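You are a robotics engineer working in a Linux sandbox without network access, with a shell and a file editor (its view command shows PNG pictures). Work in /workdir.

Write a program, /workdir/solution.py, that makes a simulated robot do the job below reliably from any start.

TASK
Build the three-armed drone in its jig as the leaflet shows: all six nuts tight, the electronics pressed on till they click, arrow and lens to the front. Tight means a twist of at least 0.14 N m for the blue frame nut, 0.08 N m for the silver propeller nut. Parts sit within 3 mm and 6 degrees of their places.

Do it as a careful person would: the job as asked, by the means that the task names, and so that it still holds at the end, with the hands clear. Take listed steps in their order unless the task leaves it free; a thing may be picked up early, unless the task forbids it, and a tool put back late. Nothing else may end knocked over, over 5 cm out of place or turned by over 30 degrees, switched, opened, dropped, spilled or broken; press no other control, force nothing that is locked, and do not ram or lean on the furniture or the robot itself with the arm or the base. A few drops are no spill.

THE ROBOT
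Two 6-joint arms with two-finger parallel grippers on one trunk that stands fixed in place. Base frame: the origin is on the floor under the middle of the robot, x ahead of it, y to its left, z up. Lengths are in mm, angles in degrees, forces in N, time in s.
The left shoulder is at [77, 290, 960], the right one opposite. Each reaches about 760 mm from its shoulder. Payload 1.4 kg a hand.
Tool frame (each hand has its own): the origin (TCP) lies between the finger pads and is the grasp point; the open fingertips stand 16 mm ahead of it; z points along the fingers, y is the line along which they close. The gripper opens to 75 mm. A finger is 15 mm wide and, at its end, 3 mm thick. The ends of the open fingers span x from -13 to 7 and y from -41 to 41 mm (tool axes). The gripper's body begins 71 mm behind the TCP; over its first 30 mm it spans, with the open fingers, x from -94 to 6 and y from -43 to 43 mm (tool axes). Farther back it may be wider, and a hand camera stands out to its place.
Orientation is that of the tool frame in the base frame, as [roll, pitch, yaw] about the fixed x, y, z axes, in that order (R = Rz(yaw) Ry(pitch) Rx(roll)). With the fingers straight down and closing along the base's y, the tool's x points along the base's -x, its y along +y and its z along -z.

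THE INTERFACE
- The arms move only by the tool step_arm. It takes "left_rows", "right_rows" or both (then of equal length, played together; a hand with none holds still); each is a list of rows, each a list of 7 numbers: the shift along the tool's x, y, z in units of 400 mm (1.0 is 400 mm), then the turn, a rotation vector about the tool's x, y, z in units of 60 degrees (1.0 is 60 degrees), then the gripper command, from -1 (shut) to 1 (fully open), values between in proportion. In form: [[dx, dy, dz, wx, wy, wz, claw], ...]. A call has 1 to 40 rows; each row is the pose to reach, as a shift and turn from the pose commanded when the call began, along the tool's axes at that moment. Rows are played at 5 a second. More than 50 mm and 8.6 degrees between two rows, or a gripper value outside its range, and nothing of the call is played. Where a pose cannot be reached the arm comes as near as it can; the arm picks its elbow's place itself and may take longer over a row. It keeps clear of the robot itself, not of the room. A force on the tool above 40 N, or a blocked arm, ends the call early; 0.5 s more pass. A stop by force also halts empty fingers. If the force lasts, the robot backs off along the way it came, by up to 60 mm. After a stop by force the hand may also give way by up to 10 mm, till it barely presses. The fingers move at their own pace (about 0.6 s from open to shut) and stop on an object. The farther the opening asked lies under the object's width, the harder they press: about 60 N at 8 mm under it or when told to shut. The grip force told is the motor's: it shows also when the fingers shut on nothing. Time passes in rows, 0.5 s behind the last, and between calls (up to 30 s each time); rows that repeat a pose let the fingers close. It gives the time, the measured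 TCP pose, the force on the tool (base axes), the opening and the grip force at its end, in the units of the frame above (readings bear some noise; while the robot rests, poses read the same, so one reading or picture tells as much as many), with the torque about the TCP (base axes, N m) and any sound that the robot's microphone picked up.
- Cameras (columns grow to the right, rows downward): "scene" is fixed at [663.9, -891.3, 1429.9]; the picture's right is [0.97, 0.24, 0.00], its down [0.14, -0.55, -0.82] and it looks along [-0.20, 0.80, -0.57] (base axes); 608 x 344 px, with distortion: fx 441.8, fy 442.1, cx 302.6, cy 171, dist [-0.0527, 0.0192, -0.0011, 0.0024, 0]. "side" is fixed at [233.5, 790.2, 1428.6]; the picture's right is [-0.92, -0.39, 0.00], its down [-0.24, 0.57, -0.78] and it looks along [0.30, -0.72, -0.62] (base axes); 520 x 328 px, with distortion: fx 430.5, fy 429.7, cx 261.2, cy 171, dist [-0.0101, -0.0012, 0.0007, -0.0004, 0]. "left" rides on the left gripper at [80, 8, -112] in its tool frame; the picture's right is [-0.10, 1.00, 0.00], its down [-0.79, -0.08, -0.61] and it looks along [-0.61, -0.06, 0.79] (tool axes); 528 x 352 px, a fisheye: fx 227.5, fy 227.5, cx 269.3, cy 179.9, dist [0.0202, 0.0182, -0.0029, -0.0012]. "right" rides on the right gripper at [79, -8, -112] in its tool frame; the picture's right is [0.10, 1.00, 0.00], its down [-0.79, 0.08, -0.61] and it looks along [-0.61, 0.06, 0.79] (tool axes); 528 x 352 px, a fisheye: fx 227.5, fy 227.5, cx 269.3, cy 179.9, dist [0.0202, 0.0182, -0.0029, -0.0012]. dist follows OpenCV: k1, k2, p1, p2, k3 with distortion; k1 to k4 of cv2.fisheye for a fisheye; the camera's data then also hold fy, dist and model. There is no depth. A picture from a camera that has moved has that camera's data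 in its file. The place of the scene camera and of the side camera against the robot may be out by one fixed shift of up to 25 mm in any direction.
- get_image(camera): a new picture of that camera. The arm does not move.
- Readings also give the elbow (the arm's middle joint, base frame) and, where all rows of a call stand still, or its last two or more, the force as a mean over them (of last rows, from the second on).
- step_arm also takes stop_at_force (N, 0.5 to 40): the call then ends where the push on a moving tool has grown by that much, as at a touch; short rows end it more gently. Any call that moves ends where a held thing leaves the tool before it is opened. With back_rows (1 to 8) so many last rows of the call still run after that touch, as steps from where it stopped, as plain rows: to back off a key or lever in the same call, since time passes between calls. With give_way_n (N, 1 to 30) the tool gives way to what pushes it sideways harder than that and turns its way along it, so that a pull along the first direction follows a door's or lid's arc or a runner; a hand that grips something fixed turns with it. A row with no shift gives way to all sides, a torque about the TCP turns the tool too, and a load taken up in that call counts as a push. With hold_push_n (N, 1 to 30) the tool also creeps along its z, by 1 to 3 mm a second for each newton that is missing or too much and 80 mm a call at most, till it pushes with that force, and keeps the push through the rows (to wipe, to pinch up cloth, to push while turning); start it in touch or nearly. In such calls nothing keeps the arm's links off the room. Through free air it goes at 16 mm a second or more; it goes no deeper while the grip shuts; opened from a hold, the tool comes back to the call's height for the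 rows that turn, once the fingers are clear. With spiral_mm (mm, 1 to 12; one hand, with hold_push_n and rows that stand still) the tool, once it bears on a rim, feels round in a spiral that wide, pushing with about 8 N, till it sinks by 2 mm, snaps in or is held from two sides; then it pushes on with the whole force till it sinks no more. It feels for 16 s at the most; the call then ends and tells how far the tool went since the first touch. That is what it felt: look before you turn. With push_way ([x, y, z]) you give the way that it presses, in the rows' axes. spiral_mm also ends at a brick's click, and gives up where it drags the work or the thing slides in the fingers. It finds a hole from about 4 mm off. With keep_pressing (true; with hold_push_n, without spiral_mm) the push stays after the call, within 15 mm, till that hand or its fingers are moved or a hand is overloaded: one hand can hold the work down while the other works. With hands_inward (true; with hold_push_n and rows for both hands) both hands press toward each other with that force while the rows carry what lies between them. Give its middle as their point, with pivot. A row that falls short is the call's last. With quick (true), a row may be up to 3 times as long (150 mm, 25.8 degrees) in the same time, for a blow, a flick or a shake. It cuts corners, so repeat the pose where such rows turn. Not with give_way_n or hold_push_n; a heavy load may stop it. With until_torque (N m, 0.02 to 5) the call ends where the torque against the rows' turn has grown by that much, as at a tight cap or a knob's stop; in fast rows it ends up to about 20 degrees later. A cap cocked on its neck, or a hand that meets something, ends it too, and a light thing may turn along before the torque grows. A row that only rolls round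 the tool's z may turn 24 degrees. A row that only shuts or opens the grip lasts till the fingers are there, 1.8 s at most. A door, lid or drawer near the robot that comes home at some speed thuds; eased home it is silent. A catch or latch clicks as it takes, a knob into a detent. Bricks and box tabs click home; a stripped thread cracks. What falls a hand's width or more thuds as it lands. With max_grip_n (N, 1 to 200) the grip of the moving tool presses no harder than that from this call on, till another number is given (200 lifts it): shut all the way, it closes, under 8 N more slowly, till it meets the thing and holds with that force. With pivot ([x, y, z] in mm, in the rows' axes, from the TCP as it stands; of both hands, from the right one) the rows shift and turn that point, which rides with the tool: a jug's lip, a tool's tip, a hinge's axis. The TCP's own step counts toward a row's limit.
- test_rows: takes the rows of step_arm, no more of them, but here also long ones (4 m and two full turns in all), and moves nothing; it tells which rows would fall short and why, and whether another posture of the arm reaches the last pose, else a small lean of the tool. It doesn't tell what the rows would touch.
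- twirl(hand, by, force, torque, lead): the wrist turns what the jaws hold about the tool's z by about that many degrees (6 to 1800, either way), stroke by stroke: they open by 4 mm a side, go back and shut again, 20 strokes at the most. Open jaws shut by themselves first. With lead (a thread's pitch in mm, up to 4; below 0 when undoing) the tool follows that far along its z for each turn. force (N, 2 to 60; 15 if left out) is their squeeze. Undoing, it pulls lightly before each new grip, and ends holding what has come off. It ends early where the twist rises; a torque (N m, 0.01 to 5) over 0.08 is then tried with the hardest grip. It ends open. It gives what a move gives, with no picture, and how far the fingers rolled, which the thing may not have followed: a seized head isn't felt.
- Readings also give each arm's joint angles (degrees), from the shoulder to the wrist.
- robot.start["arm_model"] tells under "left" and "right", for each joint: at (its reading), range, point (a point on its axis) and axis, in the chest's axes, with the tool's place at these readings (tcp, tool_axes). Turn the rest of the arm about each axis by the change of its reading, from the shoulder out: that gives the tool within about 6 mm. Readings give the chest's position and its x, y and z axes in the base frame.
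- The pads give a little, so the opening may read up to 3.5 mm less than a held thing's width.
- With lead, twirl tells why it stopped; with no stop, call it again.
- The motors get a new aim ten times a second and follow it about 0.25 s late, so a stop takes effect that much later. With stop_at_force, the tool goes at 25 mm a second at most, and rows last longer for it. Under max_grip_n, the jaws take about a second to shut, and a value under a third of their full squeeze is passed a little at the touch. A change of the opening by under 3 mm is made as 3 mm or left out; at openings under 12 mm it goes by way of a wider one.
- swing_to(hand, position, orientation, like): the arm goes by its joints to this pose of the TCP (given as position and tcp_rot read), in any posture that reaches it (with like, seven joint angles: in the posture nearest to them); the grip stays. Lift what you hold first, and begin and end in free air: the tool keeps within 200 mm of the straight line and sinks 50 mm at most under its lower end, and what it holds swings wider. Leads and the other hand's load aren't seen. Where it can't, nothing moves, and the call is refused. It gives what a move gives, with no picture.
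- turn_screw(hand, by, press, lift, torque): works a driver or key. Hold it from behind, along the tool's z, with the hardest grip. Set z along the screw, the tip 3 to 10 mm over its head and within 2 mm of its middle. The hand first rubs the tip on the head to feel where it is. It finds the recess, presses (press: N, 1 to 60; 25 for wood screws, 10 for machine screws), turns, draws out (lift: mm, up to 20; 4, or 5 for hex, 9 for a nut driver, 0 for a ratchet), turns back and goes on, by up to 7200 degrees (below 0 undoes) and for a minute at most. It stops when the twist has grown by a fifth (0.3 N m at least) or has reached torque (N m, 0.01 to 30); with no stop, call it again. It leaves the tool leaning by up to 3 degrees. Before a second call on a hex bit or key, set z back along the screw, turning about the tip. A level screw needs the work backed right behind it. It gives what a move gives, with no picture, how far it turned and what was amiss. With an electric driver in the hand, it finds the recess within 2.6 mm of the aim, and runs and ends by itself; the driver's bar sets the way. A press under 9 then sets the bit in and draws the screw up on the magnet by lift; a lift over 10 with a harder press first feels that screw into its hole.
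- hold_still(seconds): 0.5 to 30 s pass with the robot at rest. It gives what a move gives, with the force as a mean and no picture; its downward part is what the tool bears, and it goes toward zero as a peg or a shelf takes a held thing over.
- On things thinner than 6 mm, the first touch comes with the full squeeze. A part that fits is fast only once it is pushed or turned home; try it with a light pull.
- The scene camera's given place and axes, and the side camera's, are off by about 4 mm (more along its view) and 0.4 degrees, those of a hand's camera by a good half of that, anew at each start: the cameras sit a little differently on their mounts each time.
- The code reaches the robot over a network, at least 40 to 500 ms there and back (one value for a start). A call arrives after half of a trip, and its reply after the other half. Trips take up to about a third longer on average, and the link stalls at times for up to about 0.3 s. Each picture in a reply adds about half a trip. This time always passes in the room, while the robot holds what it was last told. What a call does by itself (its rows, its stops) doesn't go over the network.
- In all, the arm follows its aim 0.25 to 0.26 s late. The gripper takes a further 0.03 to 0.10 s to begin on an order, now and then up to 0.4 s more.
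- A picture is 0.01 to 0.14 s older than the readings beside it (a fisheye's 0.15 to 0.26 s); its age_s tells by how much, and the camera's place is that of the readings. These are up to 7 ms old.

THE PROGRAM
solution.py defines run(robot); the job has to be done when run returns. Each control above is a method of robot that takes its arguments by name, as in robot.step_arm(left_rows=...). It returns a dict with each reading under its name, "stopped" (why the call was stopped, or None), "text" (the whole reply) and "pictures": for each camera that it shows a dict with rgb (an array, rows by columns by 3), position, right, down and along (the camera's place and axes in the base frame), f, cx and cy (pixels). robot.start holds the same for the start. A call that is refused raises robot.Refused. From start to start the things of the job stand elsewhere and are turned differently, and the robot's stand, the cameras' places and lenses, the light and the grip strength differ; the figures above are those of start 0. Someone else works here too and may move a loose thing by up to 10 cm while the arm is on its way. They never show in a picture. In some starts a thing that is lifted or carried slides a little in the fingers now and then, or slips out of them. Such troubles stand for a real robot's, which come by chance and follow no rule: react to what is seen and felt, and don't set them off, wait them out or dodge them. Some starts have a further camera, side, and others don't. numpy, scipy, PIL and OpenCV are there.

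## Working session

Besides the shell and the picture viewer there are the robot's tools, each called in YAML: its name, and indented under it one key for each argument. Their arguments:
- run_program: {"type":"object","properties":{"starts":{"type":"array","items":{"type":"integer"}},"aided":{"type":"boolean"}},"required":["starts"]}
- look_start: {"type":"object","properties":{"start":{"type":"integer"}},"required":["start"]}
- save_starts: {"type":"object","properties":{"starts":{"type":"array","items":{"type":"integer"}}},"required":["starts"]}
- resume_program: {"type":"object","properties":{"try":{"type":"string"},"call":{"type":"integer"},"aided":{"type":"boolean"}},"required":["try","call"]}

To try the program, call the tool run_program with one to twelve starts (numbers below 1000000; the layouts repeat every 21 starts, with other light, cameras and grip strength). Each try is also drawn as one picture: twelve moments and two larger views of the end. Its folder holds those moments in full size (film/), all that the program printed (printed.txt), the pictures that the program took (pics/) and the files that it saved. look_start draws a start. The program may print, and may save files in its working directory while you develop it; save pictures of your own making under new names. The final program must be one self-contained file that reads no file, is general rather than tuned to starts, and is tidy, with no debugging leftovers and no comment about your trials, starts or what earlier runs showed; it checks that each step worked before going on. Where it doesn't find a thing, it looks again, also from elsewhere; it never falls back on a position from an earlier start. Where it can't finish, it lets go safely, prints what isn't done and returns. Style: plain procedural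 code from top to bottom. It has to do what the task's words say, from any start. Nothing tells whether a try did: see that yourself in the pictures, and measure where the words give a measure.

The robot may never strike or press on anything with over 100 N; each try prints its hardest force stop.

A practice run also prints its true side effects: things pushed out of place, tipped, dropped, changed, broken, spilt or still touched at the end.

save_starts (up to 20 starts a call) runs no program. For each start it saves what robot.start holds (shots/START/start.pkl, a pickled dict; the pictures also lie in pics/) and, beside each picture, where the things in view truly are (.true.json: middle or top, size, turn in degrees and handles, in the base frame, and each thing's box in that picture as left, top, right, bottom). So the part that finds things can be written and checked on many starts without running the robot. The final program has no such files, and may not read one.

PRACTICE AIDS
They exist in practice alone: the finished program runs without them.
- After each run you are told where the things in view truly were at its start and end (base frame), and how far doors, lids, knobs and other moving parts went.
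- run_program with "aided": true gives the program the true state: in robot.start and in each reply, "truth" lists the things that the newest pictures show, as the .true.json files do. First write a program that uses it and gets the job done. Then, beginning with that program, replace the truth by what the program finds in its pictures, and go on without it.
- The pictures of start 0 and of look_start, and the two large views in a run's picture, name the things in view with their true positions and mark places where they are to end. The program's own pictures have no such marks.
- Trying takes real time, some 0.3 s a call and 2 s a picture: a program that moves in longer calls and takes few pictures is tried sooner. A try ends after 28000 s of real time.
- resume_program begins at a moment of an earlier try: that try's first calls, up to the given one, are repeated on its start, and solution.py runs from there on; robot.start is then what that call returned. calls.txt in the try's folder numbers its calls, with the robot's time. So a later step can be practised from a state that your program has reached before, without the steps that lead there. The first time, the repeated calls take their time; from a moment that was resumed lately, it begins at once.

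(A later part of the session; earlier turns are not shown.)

```bash
cd /workdir && cat src/f_motion.py
```

```text
# ---------------------------------------------------------------- moving and looking with a hand
# The readings differ from the true pose by six joint offsets, sag at three joints and a shift of the whole arm.
# One Kalman filter learns these for both arms, and the jig's x, y and heading, from pictures of the jig.

ERRORS = np.array([0, -0.35, 0.5, 0, 0, 0, 0.5, -0.4, 0.9, 0, 0, 1.5])
ERRORS_SPREAD = np.array([0.7, 0.5, 0.5, 2.2, 1.8, 2, 0.2, 0.2, 0.25, 15, 8, 4])
ERRORS_DRIFT = np.array([0.04, 0.04, 0.04, 0.08, 0.08, 0.08, 0.02, 0.02, 0.02, 0.15, 0.15, 0.15])
OWN = {"left": slice(3, 15), "right": slice(15, 27)}
PLAY = np.array([0.15, 0.12, 0.15, 0.25, 0.25, 0.3])
STIFFNESS = np.array([1400, 1400, 1400, 175, 175, 175])  # N mm per degree


class Setback(Exception):
    """A step did not work; the text tells why."""


def gap(a, b):
    """Shift and turn from pose b to pose a."""
    return np.r_[a[:3, 3] - b[:3, 3], turn_of(a @ inverse(b))]


def raised(at, height):
    return pose([0, 0, height]) @ at


def take_readings(job, reply):
    for hand in HANDS:
        if hand + "_position" in reply:
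            read = pose(reply[hand + "_position"])
            read[:3, :3] = Rotation.from_euler("xyz", reply[hand + "_tcp_rot"], degrees=True).as_matrix()
            job[hand].update(read=read, width=reply[hand + "_gripper_width"], force=np.array(reply[hand + "_ft_force"]),
                             torque=np.array(reply[hand + "_wrist_torque"]))


def joint_errors(q, errors):
    wrist = 0.5 * np.sin(np.radians(q[1] + q[2] + q[3]))
    elbow = 0.63 * np.sin(np.radians(q[1] + q[2] - BEND)) + wrist
    return errors[:6] + np.r_[0, errors[6:9] * [0.66 * np.sin(np.radians(q[1])) + elbow, elbow, 2 * wrist], 0, 0]


def true_pose(job, hand, read=None, model=None):
    read, errors = job[hand]["read"] if read is None else read, (job["model"] if model is None else model)[OWN[hand]]
    q = joints_for(hand, read)[0]
    return pose(errors[9:]) @ tool_for(hand, q + joint_errors(q, errors)) @ inverse(tool_for(hand, q)) @ read


def wish(job, hand):
    """The true pose that the present command stands for."""
    return true_pose(job, hand, job[hand]["aim"])


def command_for(job, hand, at):
    errors = job["model"][OWN[hand]]
    q = read = joints_for(hand, pose(-errors[9:]) @ at)[0]
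    for _ in range(2):
        read = q - joint_errors(read, errors)
    return tool_for(hand, read)


def line(a, b, step=40.0, turn=7.0):
    """Poses in a straight line from a (left out) to b."""
    way = gap(b, a)
    n = int(max(np.linalg.norm(way[:3]) / step, np.linalg.norm(way[3:]) / turn)) + 1
    return [about(a[:3, 3], way[:3] * k / n, way[3:] * k / n) @ a for k in range(1, n + 1)]


def move(job, hand, way, **options):
    """Plays a way of true tool poses as rows; a number in it sets the opening. Tells whether all rows were played."""
    arm = job[hand]
    aims, longest = [(arm["aim"], arm["opening"])], 3 if options.get("quick") else 1
    for step in way:
        aim, opening = aims[-1]
        aims += [(at, opening) for at in line(aim, command_for(job, hand, step), 48 * longest, 8.3 * longest)
                 ] if np.ndim(step) else [(aim, step)]
    for first in range(1, len(aims), 40):
        steps = [(inverse(arm["aim"]) @ aim, opening) for aim, opening in aims[first:first + 40]]
        rows = [np.r_[at[:3, 3] / 400, turn_of(at) / 60, np.clip(opening / 37.5 - 1, -1, 1)].tolist() for at, opening in steps]
        reply = job["robot"].step_arm(**{hand + "_rows": rows}, **options)
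        take_readings(job, reply)
        job["heard"] += reply["text"] + "\n"
        arm["aim"], arm["opening"] = aims[first + len(steps) - 1]
        short = bool(reply["stopped"]) or any("out of reach" in name for name in reply)
        arm["aim"] = arm["read"] if short else arm["aim"]
        if arm["held"] and arm["opening"] == 0 and ("left the tool" in reply["text"] or arm["width"] < 0.5 * arm["held"]["width"] - 1):
            part, arm["held"] = arm["held"], None
            forget(job, part, true_pose(job, hand)[:3, 3])
            raise Setback(f"the {part['kind']} slipped out of the fingers")
        if short:
            return False
    return True


def forget(job, part, place):
    """Strikes a part from the list of known ones, and notes where to look for it first."""
    job["parts"] = [p for p in job["parts"] if p is not part]
    job["lost"].append(place)


def pushed(hand, at, point, force):
    """The pose to wish for so that a hand that is stopped at a pose pushes straight down at a point with a force."""
    q, tip = joints_for(hand, at)[0], pose(carry(inverse(at), point))
    levers = np.degrees(rates_of(lambda q: tool_for(hand, q) @ tip, q)[2])
    return tool_for(hand, q - force * levers / STIFFNESS)


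def slide_to(job, hand, at, step=40.0, rest=0, **options):
    return move(job, hand, line(wish(job, hand), at, step) + [at] * rest, **options)


def find_mount(job, hand, picture):
    """The camera's pose on its hand, corrected by where the picture shows the fingers."""
    view, fingers = balance(make_view(picture)), finger_shape(job[hand]["width"])
    view["at"] = inverse(job[hand]["read"]) @ view["at"]
    at, share = fit([view], fingers, slide(view, fingers, np.eye(4), 8), [2, 2, 3, 0.25, 0.25, 0.25], reaches=(4, 3, 2, 1.5),
                       pivot=view["at"][:3, 3], prior=np.eye(4), axes=view["at"][:3, :3])
    return inverse(at) @ view["at"] if share > 0.4 else view["at"]


def place_view(job, view, tool):
    arm = job[view["hand"]]
    view.update(tool=tool, at=tool @ arm["mount"], near=[(finger_shape(view["width"]), tool)])


def snap(job, hand, picture=None):
    """A picture of a hand's camera, placed by the readings."""
    view = make_view(picture or job["robot"].get_image(camera=hand)["pictures"][hand])
    view.update(hand=hand, read=job[hand]["read"], width=job[hand]["width"], seen=None)
    place_view(job, view, true_pose(job, hand))
    return balance(view, job["jig"], bodies(job, near=view["tool"][:3, 3]) + carried(job, view))


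def bodies(job, *left_out, near=None, radius=260):
    """Shapes and poses of the jig and of the parts that stand somewhere."""
    out = [(SHAPES[p["kind"]], p["at"]) for p in job["parts"] if p["state"] != "held"
           and not any(p is q for q in left_out) and (near is None or np.linalg.norm(p["at"][:3, 3] - near) < radius)]
    return out if job["jig"] is None else [(SHAPES["jig"], job["jig"])] + out


def carried(job, view):
    part = job[view["hand"]]["held"]
    return [(SHAPES[part["kind"]], view["tool"] @ part["grip"])] if part else []


def rates_of(function, x):
    base = function(x)
    return np.array([gap(function(x + 0.01 * d), base) / 0.01 for d in np.eye(len(x))]).T


def learn(job, mismatch, cov):
    """Updates the model so that a pair of poses that depend on it agrees, unless they are far too far apart."""
    rates = rates_of(lambda model: mismatch(model)[0], job["model"]) - rates_of(lambda model: mismatch(model)[1], job["model"])
    error, weight = gap(*mismatch(job["model"])), np.linalg.inv(rates @ job["doubt"] @ rates.T + cov)
    if error @ weight @ error < 60:
        gain = job["doubt"] @ rates.T @ weight
        job.update(model=job["model"] - gain @ error, doubt=job["doubt"] - gain @ rates @ job["doubt"])
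    else: say("OUTLIER", error)  #DBG


def jig_pose(model):
    return pose([model[0], model[1], MAT_TOP + 1], [0, 0, model[2]])


def goal_of(seat):
    return seat["base"]["at"] @ pose(seat["place"], [0, 0, seat["yaw"]])


def offset(kind, at, goal):
    """Shift and turn from a part's pose to a goal; round parts may have any heading."""
    miss = gap(goal, at)
    if SYMMETRY.get(kind, 1) > 2:
        miss[3:] = np.degrees(np.cross(at[:3, 2], goal[:3, 2]))
    return miss


def play_of(job, part):
    """The freedom of a part of the drone: its play on its seat, and not far from where it was seen last."""
    pivot, axes = part["at"][:3, 3], job["jig"][:3, :3]
    way, stay = freedom(pivot, part["play"], axes), freedom(pivot, [0.7, 0.7, 1, 1.5, 1.5, 1], axes)
    pull = way["stiff"] @ offset(part["kind"], part["at"], goal_of(part["seat"]))
    return dict(way, stiff=way["stiff"] + stay["stiff"], usual=np.linalg.solve(way["stiff"] + stay["stiff"], pull))


def sight(job, views, wide=False):
    """Fits views and the drone's parts to the jig and to each other, and learns the arms' errors from that.

    Gives the share of the jig's and the drone's edges that the first view shows where they should be.
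    """
    drone, chains = [p for p in job["parts"] if p["state"] == "fitted"], {}
    for part in sorted(drone, key=lambda p: p["at"][2, 3]):
        chains[id(part)] = chains.get(id(part["seat"]["base"]), []) + [play_of(job, part)]
    things = [(SHAPES["jig"], job["jig"], [])] + [(SHAPES[p["kind"]], p["at"], chains[id(p)]) for p in drone]
    whole = merged([thing[:2] for thing in things])
    hidden = [(SHAPES[p["kind"]], p["at"]) for p in job["parts"] if p["state"] == "loose"] + carried(job, views[0])
    hidden, ways = hidden + views[0]["near"] * (len(views) > 1), []
    for view in views:
        way = freedom(view["tool"][:3, 3], [12, 12, 12, 5, 5, 5] if wide else [1.5, 1.5, 1.5, 0.7, 0.7, 0.7])
        turn = inverse(slide(view, whole, np.eye(4), *((36, hidden, (-5, -2.5, 0, 2.5, 5)) if wide else (8, hidden))))
        ways.append(dict(way, x=np.r_[carry(turn, way["pivot"]) - way["pivot"], turn_of(turn)]))
    shares, counts = adjust([(view, [way]) for view, way in zip(views, ways)], things, hidden,
                            (8, 6, 4, 3, 2, 1.5) if wide else (5, 3, 2, 1.5), 0.2)
    share = np.sum(shares * counts, 1) / np.maximum(counts.sum(1), 100)
    say("    sight", share, counts.sum(1).round(), *[w["x"] for w in ways])  #DBG
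    if share[0] > 0.45:
        for part in drone:
            part["at"] = motion(chains[id(part)]) @ part["at"]
        for view, way, good in zip(views, ways, share > 0.45):
            if good:
                place_view(job, view, motion([way]) @ view["tool"])
                anchor(job, view, way["cov"])
    return share[0]


def anchor(job, view, cov):
    """Learns from the pose that a view was found to have against the jig."""
    hand, seen = view["hand"], inverse(job["jig"]) @ view["tool"]
    play = rates_of(lambda q: tool_for(hand, q), joints_for(hand, view["read"])[0]) * PLAY
    job["doubt"][OWN[hand], OWN[hand]] += np.diag(ERRORS_DRIFT ** 2)
    learn(job, lambda model: (jig_pose(model) @ seen, true_pose(job, hand, view["read"], model)),
          cov + play @ play.T + np.diag([0.2, 0.2, 0.2, 0.02, 0.02, 0.02]))
    view["seen"] = seen


def observe(job, hand):
    view = snap(job, hand)
    sight(job, [view])
    return view
```

```bash
cd /workdir && cat src/h_planning.py
```

```text
# ---------------------------------------------------------------- room for the hand, ways and grasps

# Where a part may be pinched: point, width, headings of the hand in the part's axes, and a handicap.
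# Rough pinches let the part turn in the fingers, and serve only to bring it nearer.
ANY, SQUARE, ALONG, ACROSS, ROUGH = range(0, 360, 15), (0, 90, 180, 270), (0, 180), (90, 270), 10
PINCHES = {
    "arm": [((18, 0, 6), 14, ALONG, 0), ((42, 0, 7), 14, ALONG, 1), ((-10, 0, 6), 14, ALONG, 4), ((60, 0, 6), 14, ALONG, 3),
            ((82, 0, 19), 23.5, ANY, ROUGH)],
    "plate": [((-42, 0, 4), 60, ALONG, 0), ((-30, 0, 4), 60, ALONG, 0), ((38, 0, 3), 60, ALONG, 3), ((-70, 0, 3), 60, ALONG, 5),
              ((62, 0, 3), 60, ALONG, 5), ((38, -19, 22), 4, ANY, ROUGH)],
    "frame nut": [((0, 0, 7), 17, ANY, 0)],
    "battery": [((0, 0, 12), 28, ACROSS, 0), ((0, 0, 12), 54, ALONG, 1), ((0, 14, 12), 28, ACROSS, 3), ((0, -14, 12), 28, ACROSS, 3),
                ((0, 0, 12), 44, (60, 75, 105, 120, 240, 255, 285, 300), ROUGH), ((0, 0, 12), 60, (15, 30, 150, 165, 195, 210, 330, 345), ROUGH)],
    "controller": [((0, 0, 10), 34, SQUARE, 0), ((0, 0, 10), 46, ANY, ROUGH)],
    "camera": [((0, 0, 13), 19, ALONG, 0), ((0, 0, 13), 26, ANY, ROUGH), ((-4.5, 0, 13), 27, ANY, ROUGH + 2)],
    "receiver": [((0, 0, 10), 18, ALONG, 0), ((0, 0, 10), 14, ACROSS, 0), ((0, 0, 10), 23, ANY, ROUGH)],
    "antenna": [((0, 0, 43), 14.6, ANY, 0), ((0, 0, 24), 3.6, ANY, 2)],
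    "GPS": [((0, 0, 13), 25.4, ANY, 0)],
    "propeller": [((0, 0, 5.5), 15, ALONG, 0), ((0, 0, 5.5), 38, [a + b for a in ALONG for b in (-45, -30, -15, 15, 30, 45)], ROUGH),
                  *[((x, 0, 3.5), 22, [a + b for a in ALONG for b in (-15, 0, 15)], ROUGH + 3) for x in (-30, 30)]],
    "propeller nut": [((0, 0, 7), 16.4, ANY, 0)],
}
# Balls that hold a hand (middle in the tool's axes, radius), and four along its forearm.
BALLS = np.array([[0, 0, 0, 40], [-25, 0, -40, 55], [-44, 0, -85, 72], [-44, 0, -135, 60], [-44, 0, -175, 55], [25, 0, -120, 35],
                  [75, 0, -115, 35], *[[0, 0, 0, 55]] * 4])


def skin(form, spacing=3.0):
    """Points on the edges and the upper faces of a shape."""
    if "skin" not in form:
        count = np.ceil(np.linalg.norm(form["b"] - form["a"], axis=1) / spacing).astype(int)
        points = [np.linspace(a, b, n + 1) for a, b, n in zip(form["a"], form["b"], count)]
        low, high = form["a"].min(0), form["a"].max(0)
        floor = np.mgrid[low[0]:high[0]:spacing, low[1]:high[1]:spacing, 0:1].reshape(3, -1).T
        rays = unit(floor - 1e5 * UP)
        far = cast([(form, np.eye(4))], 1e5 * UP, rays)[0]
        points = np.concatenate(points + [1e5 * UP + rays[far < np.inf] * far[far < np.inf, None]])
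        form["skin"] = points[np.unique(np.round(points / 1.5), axis=0, return_index=True)[1]]
    return form["skin"]


def obstacles(job, *left_out):
    return np.concatenate([job["clutter"]] + [carry(at, skin(form)) for form, at in bodies(job, *left_out)])


@functools.lru_cache(maxsize=None)
def hand_solids(width, opening):
    """The half of the hand at positive y, with the room that a finger sweeps between a width and an opening."""
    a, b = width / 2, opening / 2
    waist = rect(-25, 7, a, b + 7.5)
    return [solid(waist, -11, 16, BLACK, rect(-4.5, 7, a, b + 3)), solid(rect(-78, 7, a + 2, b + 36), -71, -11, BLACK, waist),
            solid(rect(-108, 10, -1, max(50, b + 42)), -100, -64, BLACK), solid(rect(-140, -10, -1, 40), -250, -100, BLACK),
            solid(rect(-15, 88, -1, 18), -130, -118, BLACK),
            solid(rect(-11, 11, -1, 26), -22, 2, BLACK, at=pose([80, 0, -112], [0, -37.6, 0]))]


def hand_hull(opening):
    hull = np.concatenate([np.linspace(s["v"][a], s["v"][b], 7) for s in hand_solids(0, opening) for a, b in s["edges"][:, :2]])
    return np.r_[hull, hull * [1, -1, 1]]


def room(tools, points, width, opening):
    """For each tool pose, how far the hand stays from the points, and its lowest height over the mat."""
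    solids, out = hand_solids(width, opening), np.full(len(tools), 15.0)
    corners = np.concatenate([s["v"] for s in solids])
    corners = np.r_[corners, corners * [1, -1, 1]]
    lowest = (tools[:, 2, :3] @ corners.T - 4 * (corners[:, 2] < -50)).min(1) + tools[:, 2, 3]
    for k, tool in enumerate(tools):
        x, y, z = local = tool[:3, :3].T @ points.T - (tool[:3, 3] @ tool[:3, :3])[:, None]
        local[1] = np.abs(y)
        local = local[:, (z < 23) & (y < opening / 2 + 22 - 0.5 * z) & (np.abs(x) < 30 - 1.2 * z)]
        for s in solids:
            out[k] = (s["normals"] @ local - s["offsets"][:, None]).max(0).min(initial=out[k])
    return out, lowest - MAT_TOP


def grasps(kind):
    """All ways to hold a part: the tool's pose in the part's axes, the width, a merit, and a number shared by alike ones."""
    form = SHAPES[kind]
    if "grasps" not in form:
        found, groups, period = [], {}, 360 // SYMMETRY.get(kind, 1)
        for k, (point, width, yaws, handicap) in enumerate(PINCHES[kind]):
            for yaw in yaws:
                for pitch in (*range(-50, 30, 10), *range(28, 60, 3)):
                    for depth in (2.5, 4, 5.5, 7.5):
                        tool = tool_at(point, yaw, pitch) @ pose([-1.2 - 3 * np.sin(np.radians(pitch)), 0, depth - 16])
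                        name = (k, yaw % period, pitch, depth)
                        found.append(dict(tool=tool, width=width, merit=depth - 1.5 - handicap - 0.12 * abs(pitch - 5), name=name,
                                          rough=handicap >= ROUGH, group=groups.setdefault(name, len(groups))))
        form.update(grasps=found, fits={}, **{key: np.array([g[key] for g in found]) for key in ("tool", "merit", "rough", "group")})
    return form["grasps"]


def reach_rating(hand, tools, hover, least):
    """From 0 down, how near to the arm's limits tool poses are; -inf where they are beyond them or lie too flat."""
    reach = np.minimum(ease(hand, tools), ease(hand, raised(tools, hover)))
    usable = (reach > least) & (np.abs(tools[..., 2, 1]) < 0.3) & (tools[..., 2, 2] < -0.5)
    return np.where(usable, 4 * np.log(np.clip(reach, 1, 30) / 30), -np.inf)


def room_rating(kind, grasp, at, points, extra):
    """From 0 down, how much room a grasp of a part at a pose has, with the fingers extra mm wider; -inf with none."""
    form, width, tool = SHAPES[kind], grasp["width"], at @ grasp["tool"]
    if grasp["group"] not in form["fits"]:
        form["fits"][grasp["group"]] = room(grasp["tool"][None], skin(form), width + 3, width + 3)[0][0] > 0.4
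    if not form["fits"][grasp["group"]]:
        return -np.inf
    free, low = room(np.array([tool, raised(tool, 12)]), points, width, min(width + extra, 75))
    if free.min() < 0.3 or low[0] < min(carry(at, form["a"])[:, 2].min() - MAT_TOP, 0) - 0.5:
        return -np.inf
    return 6 * np.log(min(free.min(), 6) / 6.6 + 0.6 / 6.6)


def best_carry(hand, kind, start, goal, points, exact=True, floor=-60.0):
    """The best alike grasps to take a part at one pose and to put it at another: (rating, taking, putting) or None."""
    every, form, best = grasps(kind), SHAPES[kind], None
    reach = [reach_rating(hand, start @ form["tool"], 0, 3), reach_rating(hand, goal @ form["tool"], 25, 8 if exact else 3)]
    hopes = np.full((3, form["group"].max() + 1), -np.inf)
    for row, values in zip(hopes, (*reach, np.where(form["rough"] & exact, -np.inf, form["merit"]))):
        np.maximum.at(row, form["group"], values)
    for group in np.argsort(-hopes.sum(0)):
        if hopes[:, group].sum() <= floor:
            break
        rating, chosen = hopes[:, group].sum(), []
        for side, (at, extra) in enumerate(((start, 12), (goal, 7))):
            top, members = (floor - rating + hopes[side, group], None), np.flatnonzero(form["group"] == group)
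            for k in members[np.argsort(-reach[side][members], kind="stable")]:
                if reach[side][k] > top[0]:
                    value = reach[side][k] + room_rating(kind, every[k], at, points, extra)
                    top = (value, every[k]) if value > top[0] else top
            if top[1] is None:
                break
            rating += top[0] - hopes[side, group]
            chosen.append(top[1])
        if len(chosen) == 2:
            floor, best = rating, (rating, *chosen)
    return best


def best_way(kind, start, goals, points, exact=True, floor=-60.0):
    """The best carry by either hand to one of some goals: (rating, taking, putting, hand, goal) or None."""
    best = None
    for hand in HANDS:
        for goal in goals:
            found = best_carry(hand, kind, start, goal, points, exact, floor)
            floor, best = (found[0], (*found, hand, goal)) if found else (floor, best)
    return best


def promise(kind, at, points, exact, stages):
    """For poses on the mat (places x headings), how well a hand could carry a part between them and a given pose."""
    every, form, best = grasps(kind), SHAPES[kind], np.full(stages.shape[:2], -np.inf)
    for hand in HANDS:
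        hopes = reach_rating(hand, at @ form["tool"], 25 * exact, 8 if exact else 3) + np.where(form["rough"] & exact, -np.inf, form["merit"])
        tried = set()
        for k in np.argsort(-hopes)[:np.isfinite(hopes).sum()]:
            name = every[k]["name"][:3]
            if len(tried) < 6 and name not in tried:
                rating = hopes[k] + room_rating(kind, every[k], at, points, 7 if exact else 12)
                if rating > -np.inf:
                    tried.add(name)
                    best = np.maximum(best, rating + reach_rating(hand, stages @ every[k]["tool"], 0, 10))
    turns = SYMMETRY.get(kind, 1)
    return np.tile(best.reshape(len(best), turns, -1).max(1), turns)


def best_stage(job, part, goals):
    """The carry to a free place on the mat from where a part best goes on to a goal, and the rating of going on."""
    kind, points = part["kind"], obstacles(job, part)
    body, heights = skin(SHAPES[kind])[::2] * [1, 1, 0], height_map(job, part)
    places = carry(job["jig"], level_grid(MAT_HALF - 15)[::10, ::10].reshape(-1, 3) + [*MAT_MIDDLE, -1])
    turns = np.array([pose(turn=[0, 0, heading(job["jig"]) + yaw]) @ pose(-body.mean(0)) for yaw in range(0, 360, 15)])
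    stages = np.array([pose(place) for place in places])[:, None] @ turns
    free = np.zeros(stages.shape[:2])
    for k, turn in enumerate(turns):
        spots = places[:, None] + carry(turn, body)
        on_mat = (np.abs(carry(inverse(job["jig"]), spots)[..., :2] - MAT_MIDDLE) < MAT_HALF + 8).all((1, 2))
        free[:, k] = np.where(on_mat & (heights[map_cells(spots)].max(1) <= MAT_TOP), 0, -np.inf)
    handy = -45 - np.linalg.norm(stages[..., :2, 3] - [380, 0], axis=-1) / 20
    onward = np.max([handy] + [promise(kind, goal, points, True, stages) for goal in goals[::2]], 0)
    hopes = free + promise(kind, part["at"], points, False, stages) + onward - np.linalg.norm(stages[..., :2, 3] - goals[0][:2, 3], axis=-1) / 150
    best = (-np.inf, None, None)
    for _ in range(10):
        cell = np.unravel_index(hopes.argmax(), hopes.shape)
        first = best_way(kind, part["at"], [stages[cell]], points, False) if hopes[cell] > -np.inf else None
        if first:
            second = (best_way(kind, stages[cell], goals[::2], points) or [handy[cell]])[0]
            best = (first[0] / 2 + second, first, second) if first[0] / 2 + second > best[0] else best
        hopes[np.linalg.norm(places - places[cell[0]], axis=1) < 45] -= 3
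    return best[1:]


def height_map(job, *left_out):
    """The greatest height within about 14 mm of each place of a 4 mm grid."""
    heights, points = np.full((300, 400), MAT_TOP, np.float32), obstacles(job, *left_out)
    np.maximum.at(heights, map_cells(points), points[:, 2])
    return cv2.dilate(heights, cv2.getStructuringElement(cv2.MORPH_ELLIPSE, (9, 9)))


def map_cells(points):
    return tuple(np.clip((points[..., k] + shift) / 4, 0, last).astype(int) for k, shift, last in ((0, 100, 299), (1, 800, 399)))


def above(hand, at, height):
    """A pose raised, and drawn in or tilted where it would else come nearer to the arm's limits."""
    inward, across = unit((SHOULDER[hand] - at[:3, 3]) * [1, 1, 0]), np.cross(UP, unit((SHOULDER[hand] - at[:3, 3]) * [1, 1, 0]))
    changes = np.mgrid[0:150:2, -30:31:2].reshape(2, -1).T
    ways = np.tile(np.eye(4), (len(changes), 1, 1))
    ways[:, :3, :3] = Rotation.from_rotvec(changes[:, 1:] * across, degrees=True).as_matrix() @ at[:3, :3]
    ways[:, :3, 3] = at[:3, 3] + height * UP + changes[:, :1] * inward
    lack = np.maximum(min(ease(hand, at), 8) - 0.1 - ease(hand, ways), 0)
    return ways[np.argmin(100 * lack + np.abs(changes) @ [1, 3])]


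def travel(job, hand, goal, opening=None):
    """Takes a hand up, over everything that is known, and down to a pose."""
    start, part, heights = wish(job, hand), job[hand]["held"], height_map(job)
    hull = hand_hull(round(max(job[hand]["width"], opening or 0)))
    hull = np.r_[hull, carry(part["grip"], skin(SHAPES[part["kind"]])[::3])] if part else hull
    for level in np.arange(min(start[2, 3], goal[2, 3]), 1000, 10):
        ends = [above(hand, at, max(level - at[2, 3], 0)) for at in (start, goal)]
        a, b = (joints_for(hand, at)[0] for at in ends)
        count = int(max(np.linalg.norm(gap(*ends)[:3]) / 28, np.linalg.norm(gap(*ends)[3:]) / 6, np.abs(b - a).max() / 6)) + 2
        way = [tool_for(hand, q) for q in np.linspace(a, b, count)]
        points = np.array([carry(at, hull) for at in way])
        if (points[..., 2] - heights[map_cells(points)]).min() > 10:
            break
    rise = line(start, ends[0], 12) + [ends[0]] if np.linalg.norm(gap(start, ends[0])[:3]) > 3 else []
    fall = [ends[1]] + line(ends[1], goal, 12) if np.linalg.norm(gap(goal, ends[1])[:3]) > 3 else []
    return move(job, hand, rise + ([] if opening is None else [opening]) + way[1:] + fall + [goal])


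def park(job, hand):
    side = np.sign(SHOULDER[hand][1])
    home = tool_at([290, 420 * side, 960], 25 * side, 15)
    if np.linalg.norm(gap(home, wish(job, hand))[:3]) > 30:
        travel(job, hand, home)


def other(hand):
    return HANDS[hand == "left"]


def limb(hand, tools):
    """Middles of the balls that hold a hand and its forearm, for tool poses."""
    swing, lift, elbow = np.radians(joints_for(hand, tools)[0].T[:3, :, None])
    out = np.cos(swing) * [1, 0, 0] + np.sin(swing) * [0, 1, 0]
    upper, fore = (np.sin(a) * out + np.cos(a) * UP for a in (lift, lift + elbow - np.radians(BEND)))
    forearm = (SHOULDER[hand] + 20 * out + UPPER * upper)[:, None] + np.linspace(0, FORE, 4)[:, None] * fore[:, None]
    return np.concatenate([tools[:, None, :3, 3] + BALLS[:-4, :3] @ tools[:, :3, :3].swapaxes(1, 2), forearm], 1)


def apart(hand, tools, beside):
    """How far an arm stays, at each of some tool poses, from the other one at all of its poses beside."""
    far = np.linalg.norm(limb(hand, tools)[:, None, :, None] - limb(other(hand), beside)[None, :, None], axis=-1)
    return (far - BALLS[:, 3] - BALLS[:, 3:]).min((1, 2, 3))


def best_watch(job, hand, part, tool):
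    """The pose from which the other hand's camera best tells how far a part lies from the camera of a hand at a pose."""
    form, at, watcher = SHAPES[part["kind"]], tool @ part["grip"], other(hand)
    point, mount, fingers = at[:3, 3] + 5 * UP, job[watcher]["mount"], finger_shape(75)
    view, turns, sights = dict(job[watcher]["lens"], at=mount), [], []
    for slant, turn, pitch in itertools.product((38, 50, 62), range(-80, 81, 20), range(0, 50, 10)):
        lined, ray = tool_at([0, 0, 0], turn, pitch), tool_at([0, 0, 0], 0, slant)[:3, 2]
        rays = (ray + np.r_[0.2 * np.eye(3), -0.2 * np.eye(3)]) @ lined[:3, :3]
        if in_picture(view, project(view, mount[:3, 3] + 100 * rays), 8).all() and (cast([(fingers, np.eye(4))], mount[:3, 3], rays)[1] < 0).all():
            turns.append(lined @ pose(-mount[:3, 3])), sights.append(ray)
    tools = np.array([pose(point, [0, 0, yaw]) @ pose(-far * ray) @ lined for far in (190, 230, 280, 340)
                      for yaw in range(0, 360, 12) for lined, ray in zip(turns, sights)])
    tools = tools[(ease(watcher, tools) > 12) & (tools[:, 2, 3] > MAT_TOP + 30)]
    beside = np.array([tool, above(hand, tool, 60)])
    swept = np.concatenate([carry(over @ part["grip"], skin(form)[::25]) for over in beside])
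    free = np.minimum(apart(watcher, tools, beside), np.min(
        np.linalg.norm(limb(watcher, tools)[:, :3, None] - swept, axis=-1) - BALLS[:3, 3:], (1, 2)))
    tools, best = tools[np.argsort(-free)[:np.sum(free > 20)]], (0, None)
    heights, hull, tried = height_map(job), hand_hull(75), set()
    others, ray = bodies(job, near=point), unit(point - (tool @ job[hand]["mount"])[:3, 3])
    for watch in tools:
        eye, points = tuple(carry(watch, mount[:3, 3]).round()), carry(watch, hull)
        if eye not in tried and (points[:, 2] - heights[map_cells(points)]).min() > 15:
            tried.add(eye)
            view.update(at=watch @ mount, near=[(finger_shape(part["width"]), tool @ pose([x, 0, 2])) for x in (-2, 2)])
            edges = outline(view, form, at, others, most=120)
            points = carry(at, edges["local"])
            rates = edge_rates(view, points, edges["normal"]) @ ray * np.exp(-0.5 * (np.linalg.norm(points - point, axis=1) / 60) ** 2)
            worth = np.sum(edges["trust"] * np.tanh(np.linalg.norm(edges["step"], axis=1) / 40) * np.abs(rates) ** 1.3)
            best = (worth, watch) if worth > best[0] else best
    return best[1]
```

```bash
cd /workdir && cat src/i_handling.py
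```

```text
# ---------------------------------------------------------------- taking and putting parts

LEAD_IN = np.array([0.7, 0.5, -1.0, 0.5, 0.5, 0.7])


def refit_held(job, views, part):
    """Corrects a held part's pose in the fingers, also where it has slid. Only a second view tells its distance well."""
    form, tool, axes = SHAPES[part["kind"]], views[0]["tool"], views[0]["at"][:3, :3]
    others, prior, pinch = bodies(job, near=tool[:3, 3]), tool @ part["grip"], carry(tool, [1, 0, 11])
    at, share = fit(views[:1], form, prior, [0.5, 0.5, 0.1, 1, 0.3, 0.3], others, (3, 2, 1.5), pinch, prior, axes)
    if share < 0.9 * part["share"]:
        for pitch, turns, gain in ((0, [0.5, 1.5, 0.5], 0.06), (0, [5, 10, 3], 0.15), (-10, [5, 10, 3], 0.15), (10, [5, 10, 3], 0.15)):
            start = slide(views[0], form, about(pinch, turn=pitch * tool[:3, 1]) @ prior, 11, others)
            slid, more = fit(views[:1], form, start, [1.2, 0.7, 1.2, *turns], others, (5, 4, 3, 2, 1.5), pinch, prior, tool[:3, :3])
            if more > share + gain:
                at, share = slid, more
                say("    slid", gap(inverse(tool) @ at, inverse(tool) @ prior), share)  #DBG
    part["share"] = min(max(share, 0.55), 0.95 * part["share"] + 0.05 * share)
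    if len(views) > 1:
        ray, best, views[1]["near"] = unit(pinch - views[0]["at"][:3, 3]), (0, at), views[1]["near"][:1] + views[0]["near"]
        for shift in (0, -2, 2, -4, 4):
            trial, _ = fit(views, form, pose(shift * ray) @ at, [0.4, 0.4, 2, 0.7, 0.5, 0.5], others, (3, 2, 1.5), pinch, at, axes)
            good, count = (m[0, 0] for m in adjust([(views[1], [])], [(form, trial, [freedom(pinch, np.zeros(6))])], others, (1.5,)))
            score = good * count / (count + 15) - 0.01 * abs(shift)
            best = (score, trial) if score > best[0] else best
        say("    depth", best[0], count, (best[1] - at)[:3, 3] @ ray)  #DBG
        at = best[1] if best[0] > 0.15 else at
    part["grip"] = inverse(tool) @ at
    say("    held", gap(part["grip"], inverse(tool) @ prior), share)  #DBG


def tip_height(tool):
    return carry(tool, [[7, 0, 15], [-5, 0, 15]])[:, 2].min()


def descend(job, hand, at, height=16.0, lead=0.0, **options):
    """Comes down slowly onto a pose; with a lead, each joint turns the same way at the end, whatever its friction."""
    way = line(above(hand, at, height), at, 2.5)
    for k, share in enumerate(lead * np.clip(1 - np.arange(len(way)) / 5, 0, 1)):
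        way[k] = tool_for(hand, joints_for(hand, way[k])[0] + share * LEAD_IN)
    return move(job, hand, line(wish(job, hand), way[0], 12) + way + [at], **options)


def ground_under(job, at):
    on_mat = (np.abs(carry(inverse(job["jig"]), at[:3, 3])[:2] - MAT_MIDDLE) < MAT_HALF).all()
    return MAT_TOP if on_mat else MAT_TOP - 2


def reach_round(job, hand, part, grasp):
    """Brings the open fingers round a part, touching the mat once for its height. Gives the last view."""
    trim, drop, ground = np.array([0, 0, -2.5]), None, ground_under(job, part["at"])
    flat = carry(part["at"], SHAPES[part["kind"]]["a"])[:, 2].min() < MAT_TOP + 2.5 and lean(part["at"]) < 2.5
    if flat:
        ground = carry(part["at"], SHAPES[part["kind"]]["a"])[:, 2].min()
    for attempt in range(5):
        goal = part["at"] @ grasp["tool"]
        clear = tip_height(goal) - ground
        touch = attempt > 0 and flat and clear < (12 if drop is None else 2)
        goal = above(hand, goal, 14) if attempt == 0 else goal
        descend(job, hand, pose(np.r_[trim[:2], -clear - 10] if touch else trim) @ goal, 26 if touch else 16)
        view = snap(job, hand)
        drop = ground - tip_height(view["tool"]) if touch else drop
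        if abs(drop or 0) > 7:
            raise Setback(f"the fingers stop on something beside the {part['kind']}")
        place_view(job, view, raised(view["tool"], drop or 0))
        part["share"] = refit(job, part, [view], [3, 3, 0.1, 0.5, 0.5, 2] if flat else [3, 3, 2, 1, 1, 2], 6)
        miss = gap(above(hand, part["at"] @ grasp["tool"], 14 * (attempt == 0)), view["tool"])[:3]
        say("  miss", miss, part["share"], drop, clear)  #DBG
        if part["share"] < 0.3:
            raise Setback(f"the {part['kind']} is not where it was")
        off = np.abs([miss @ np.cross(view["tool"][:3, 1], UP), miss @ view["tool"][:3, 1], miss[2] * (clear >= 2)])
        if attempt > 0 and (off < np.array([1.5, 1.8, 1.0]) + 0.25 * attempt).all():
            break
        trim = trim + (np.r_[0.6 * miss[:2], -drop] if touch else 0.6 * miss)
    return view


def take(job, hand, part, grasp, alike):
    """Picks a part up with a grasp, and from then on counts it as held with an alike one."""
    arm, before = job[hand], part["at"]
    park(job, other(hand))
    travel(job, hand, above(hand, part["at"] @ grasp["tool"], 45), min(grasp["width"] + 14, 75))
    share = refit(job, part, [observe(job, hand)], [6, 6, 1.5, 1, 1, 5], 14)
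    say("take", part["kind"], hand, grasp["name"], share, gap(part["at"], before), part["at"][:3, 3])  #DBG
    truth(job, part["at"][:3, 3])  #DBG
    if share < 0.45 or np.linalg.norm(gap(part["at"], before)[:2]) > 12:
        raise Setback(f"the {part['kind']} is not where it was")
    seen = inverse(reach_round(job, hand, part, grasp)["tool"]) @ part["at"] @ grasp["tool"]
    move(job, hand, [0, 0], max_grip_n=200)
    say("  width", arm["width"], gap(seen, np.eye(4)))  #DBG
    if not (0.3 if grasp["rough"] else 0.9) * grasp["width"] - 3 < arm["width"] < grasp["width"] + 3:
        raise Setback(f"the fingers did not close on the {part['kind']}")
    grip = pose(seen[:3, 3] * [1, 0, 1], turn_of(seen) * [0, 1, 0]) @ inverse(alike["tool"])
    part.update(state="held", grip=grip, width=arm["width"])
    arm["held"] = part
    slide_to(job, hand, above(hand, true_pose(job, hand), 20), 5)
    if not grasp["rough"]:
        refit_held(job, [snap(job, hand)], part)


def let_go(job, hand, state):
    arm, part = job[hand], job[hand]["held"]
    part.update(state=state, at=true_pose(job, hand) @ part["grip"])
    arm["held"] = None
    back_off(job, hand)


def back_off(job, hand):
    """Stops bearing on anything, opens the fingers a little and raises them."""
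    at, opening = true_pose(job, hand), min(job[hand]["width"] + 9 * (job[hand]["opening"] == 0), 75)
    move(job, hand, [at, at, opening, opening], max_grip_n=200)
    slide_to(job, hand, above(hand, at, 35), 5)


def put_down(job, hand, stage):
    """Sets the held part down on the mat, and notes that it has to be found anew."""
    part = job[hand]["held"]
    at = stage @ inverse(part["grip"])
    travel(job, hand, above(hand, at, 16))
    descend(job, hand, raised(at, -9), 20)
    say("  put down", gap(true_pose(job, hand), at), job[hand]["force"])  #DBG
    let_go(job, hand, "loose")
    forget(job, part, stage[:3, 3])


def look_both(job, hand):
    """Pictures of a hand's camera and of the other one, fitted to the jig, the drone and what the hand holds."""
    views, part = [snap(job, hand), snap(job, other(hand))], job[hand]["held"]
    if sight(job, views) < 0.45 and sight(job, views, True) < 0.45:
        raise Setback("the drone does not look as it should")
    if part:
        refit_held(job, views, part)
    say("    drone", gap(inverse(job["jig"]) @ job["parts"][0]["at"], np.eye(4)))  #DBG
    return views


def misfit(job, hand, seat):
    """Shift and turn that would bring the held part onto its seat, as the cameras show both, and the part's place."""
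    part = job[hand]["held"]
    at = look_both(job, hand)[0]["tool"] @ part["grip"]
    miss = offset(part["kind"], at, raised(goal_of(seat), seat["rest"]))
    say("  misfit", job["robot"].n, miss, "F", job[hand]["force"], "lag", gap(job[hand]["read"], job[hand]["aim"])[:3], "at", carry(inverse(job["jig"]), at[:3, 3]))  #DBG
    return miss, at[:3, 3]


def line_up(job, hand, seat):
    """Holds the part right over its seat, with the other hand watching. Gives the wish that would seat it."""
    height, part = seat["entry"] + 4.5, job[hand]["held"]
    at = raised(goal_of(seat) @ inverse(part["grip"]), seat["rest"] + height - 2.5)
    travel(job, hand, above(hand, at, 22))
    watch = best_watch(job, hand, part, raised(at, -2))
    if watch is not None:
        travel(job, other(hand), watch, 75)
        say("  watch", watch[:3, 3], gap(true_pose(job, other(hand)), watch))  #DBG
    for gain in (1.0, 0.7, 0.5):
        descend(job, hand, at, 20, 1)
        miss, place = misfit(job, hand, seat)
        miss[2] += height
        at = about(place, gain * miss[:3], gain * miss[3:]) @ wish(job, hand)
        if np.linalg.norm(miss[:2]) < 1.5 and np.abs(miss[2:]).max() < 1.5:
            break
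    return raised(at, -height)


def insert(job, hand, seat):
    """Lowers the held part onto its seat, hop by hop where it stays on a rim, and presses home what has to click."""
    home, entry, entered = line_up(job, hand, seat), seat["entry"], False
    for attempt in range(10):
        if not entered:
            descend(job, hand, raised(home, entry - 4.5), 25, 1)
            miss, place = misfit(job, hand, seat)
        if entered or miss[2] > 2.2 - entry:
            if entered:
                slide_to(job, hand, raised(home, 12), 2.5)
            slide_to(job, hand, raised(home, -3.5), 2.5, 1)
            miss, place = misfit(job, hand, seat)
            entered = miss[2] > 12 - entry
        if "clicks" in seat:
            if (miss[2] > 2.2 - entry or np.linalg.norm(miss[:2]) < 1.0) and press(job, hand, goal_of(seat)[:3, 3]):
                return
        elif miss[2] > -min(3.5, 0.45 * entry):
            return
        home = about(place, 0.7 * miss[:3] * [1, 1, 0], 0.7 * miss[3:] * UP) @ home
    raise Setback(f"the {seat['kind']} does not go onto its seat")


def press(job, hand, point):
    """Pushes straight down at a point, harder and harder, until there is a click. Tells whether there was one."""
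    at, forces = true_pose(job, hand), [0]
    for most in (10, 15, 20, 25, 30):
        if "click" not in job["heard"]:
            forces += range(forces[-1] + 1, most + 1)
            move(job, hand, [pushed(hand, at, point, force) for force in forces[-10 if most == 10 else -5:] + [most]])
            say("  press", most, gap(true_pose(job, hand), at), job[hand]["force"])  #DBG
    at = true_pose(job, hand)
    move(job, hand, [pushed(hand, at, point, force) for force in np.linspace(forces[-1], 1, 8)])
    return "click" in job["heard"]


# ---------------------------------------------------------------- tightening nuts

def nut_grasp(place, yaw, pitch):
    return tool_at(place + [0, 0, 8.5], yaw, pitch) @ pose([-1.2 - 3 * np.sin(np.radians(pitch)), 0, 4 - 16])


def best_stroke(job, part, place):
    """The hand and the tool poses, 5 degrees apart, of the longest clockwise stroke round a nut."""
    level = [dict(p, at=goal_of(p["seat"])) if p["kind"] == "plate" else p for p in job["parts"] if p is not part]
    points, best = obstacles(dict(job, parts=level)), (-np.inf, None, None)
    points = points[np.linalg.norm(points - place, axis=1) < 220]
    for hand in HANDS:
        for pitch in range(0, 56, 5):
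            tools = np.array([nut_grasp(place, bearing(hand, place) + yaw, pitch) for yaw in range(150, -151, -5)])
            usable = np.minimum(ease(hand, tools), ease(hand, raised(tools, 12)) + 4) > 10
            usable[usable] = np.min(room(tools[usable], points, 15, 27), 0) > 1.5
            for first, last in np.flatnonzero(np.diff(np.r_[0, usable, 0])).reshape(-1, 2):
                count = min(last - first, 39)
                first = np.clip(11, first, last - count)
                if count > 5 and count - pitch / 5 > best[0]:
                    best = (count - pitch / 5, hand, tools[first:first + count])
    return best[1:]


def tighten(job, seat, part):
    """Runs a nut down stroke by stroke, and slowly at the end, until it stands against the twist asked for."""
    place = goal_of(seat)[:3, 3]
    hand, stroke = best_stroke(job, part, place)
    if hand is None:
        raise Setback(f"no room to turn the {part['kind']}")
    say("stroke", hand, len(stroke) * 5, lean(stroke[0] @ pose(turn=[0, 180, 0])))  #DBG
    park(job, other(hand))
    travel(job, hand, above(hand, stroke[0], 30), 27)
    view = observe(job, hand)
    stroke = pose(goal_of(seat)[:3, 3] - place - gap(view["tool"], true_pose(job, hand))[:3] / 2) @ stroke
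    marks = np.linspace(0, len(stroke) - 1, len(stroke) // 4 + 2).round().astype(int)
    descend(job, hand, raised(stroke[0], -1), 25)
    say("  at nut", gap(true_pose(job, hand), stroke[0]))  #DBG
    arm, turned, k, twists, played = job[hand], 0, 0, [0], True
    while min(twists[-2:]) < seat["twist"]:
        if k >= len(stroke) - 2:
            move(job, hand, [27, *stroke[marks[-2::-1]]], quick=True)
            k = 0
        if played and max(twists[-2:]) < 0.5 * seat["twist"]:
            played = move(job, hand, [0] * int(k == 0) + list(stroke[marks[marks > k]]), quick=True, max_grip_n=seat["squeeze"],
                          until_torque=0.6 * seat["twist"])
        else:
            played = move(job, hand, [0] * int(k == 0) + list(stroke[k + 1:k + 3]), max_grip_n=seat["squeeze"])
        reached = max(np.argmin([np.linalg.norm(gap(at, wish(job, hand))[3:]) for at in stroke]), k + 1)
        turned, k = turned + 5 * (reached - k), reached
        twists.append(arm["torque"][2])
        say("  stroke", turned, k, "w", arm["width"], "T", arm["torque"], "F", arm["force"], gap(true_pose(job, hand), stroke[k]))  #DBG
        if arm["width"] < 10 or turned > 14 * 360:
            raise Setback(f"the {part['kind']} does not get tight")
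    back_off(job, hand)
    return hand
```

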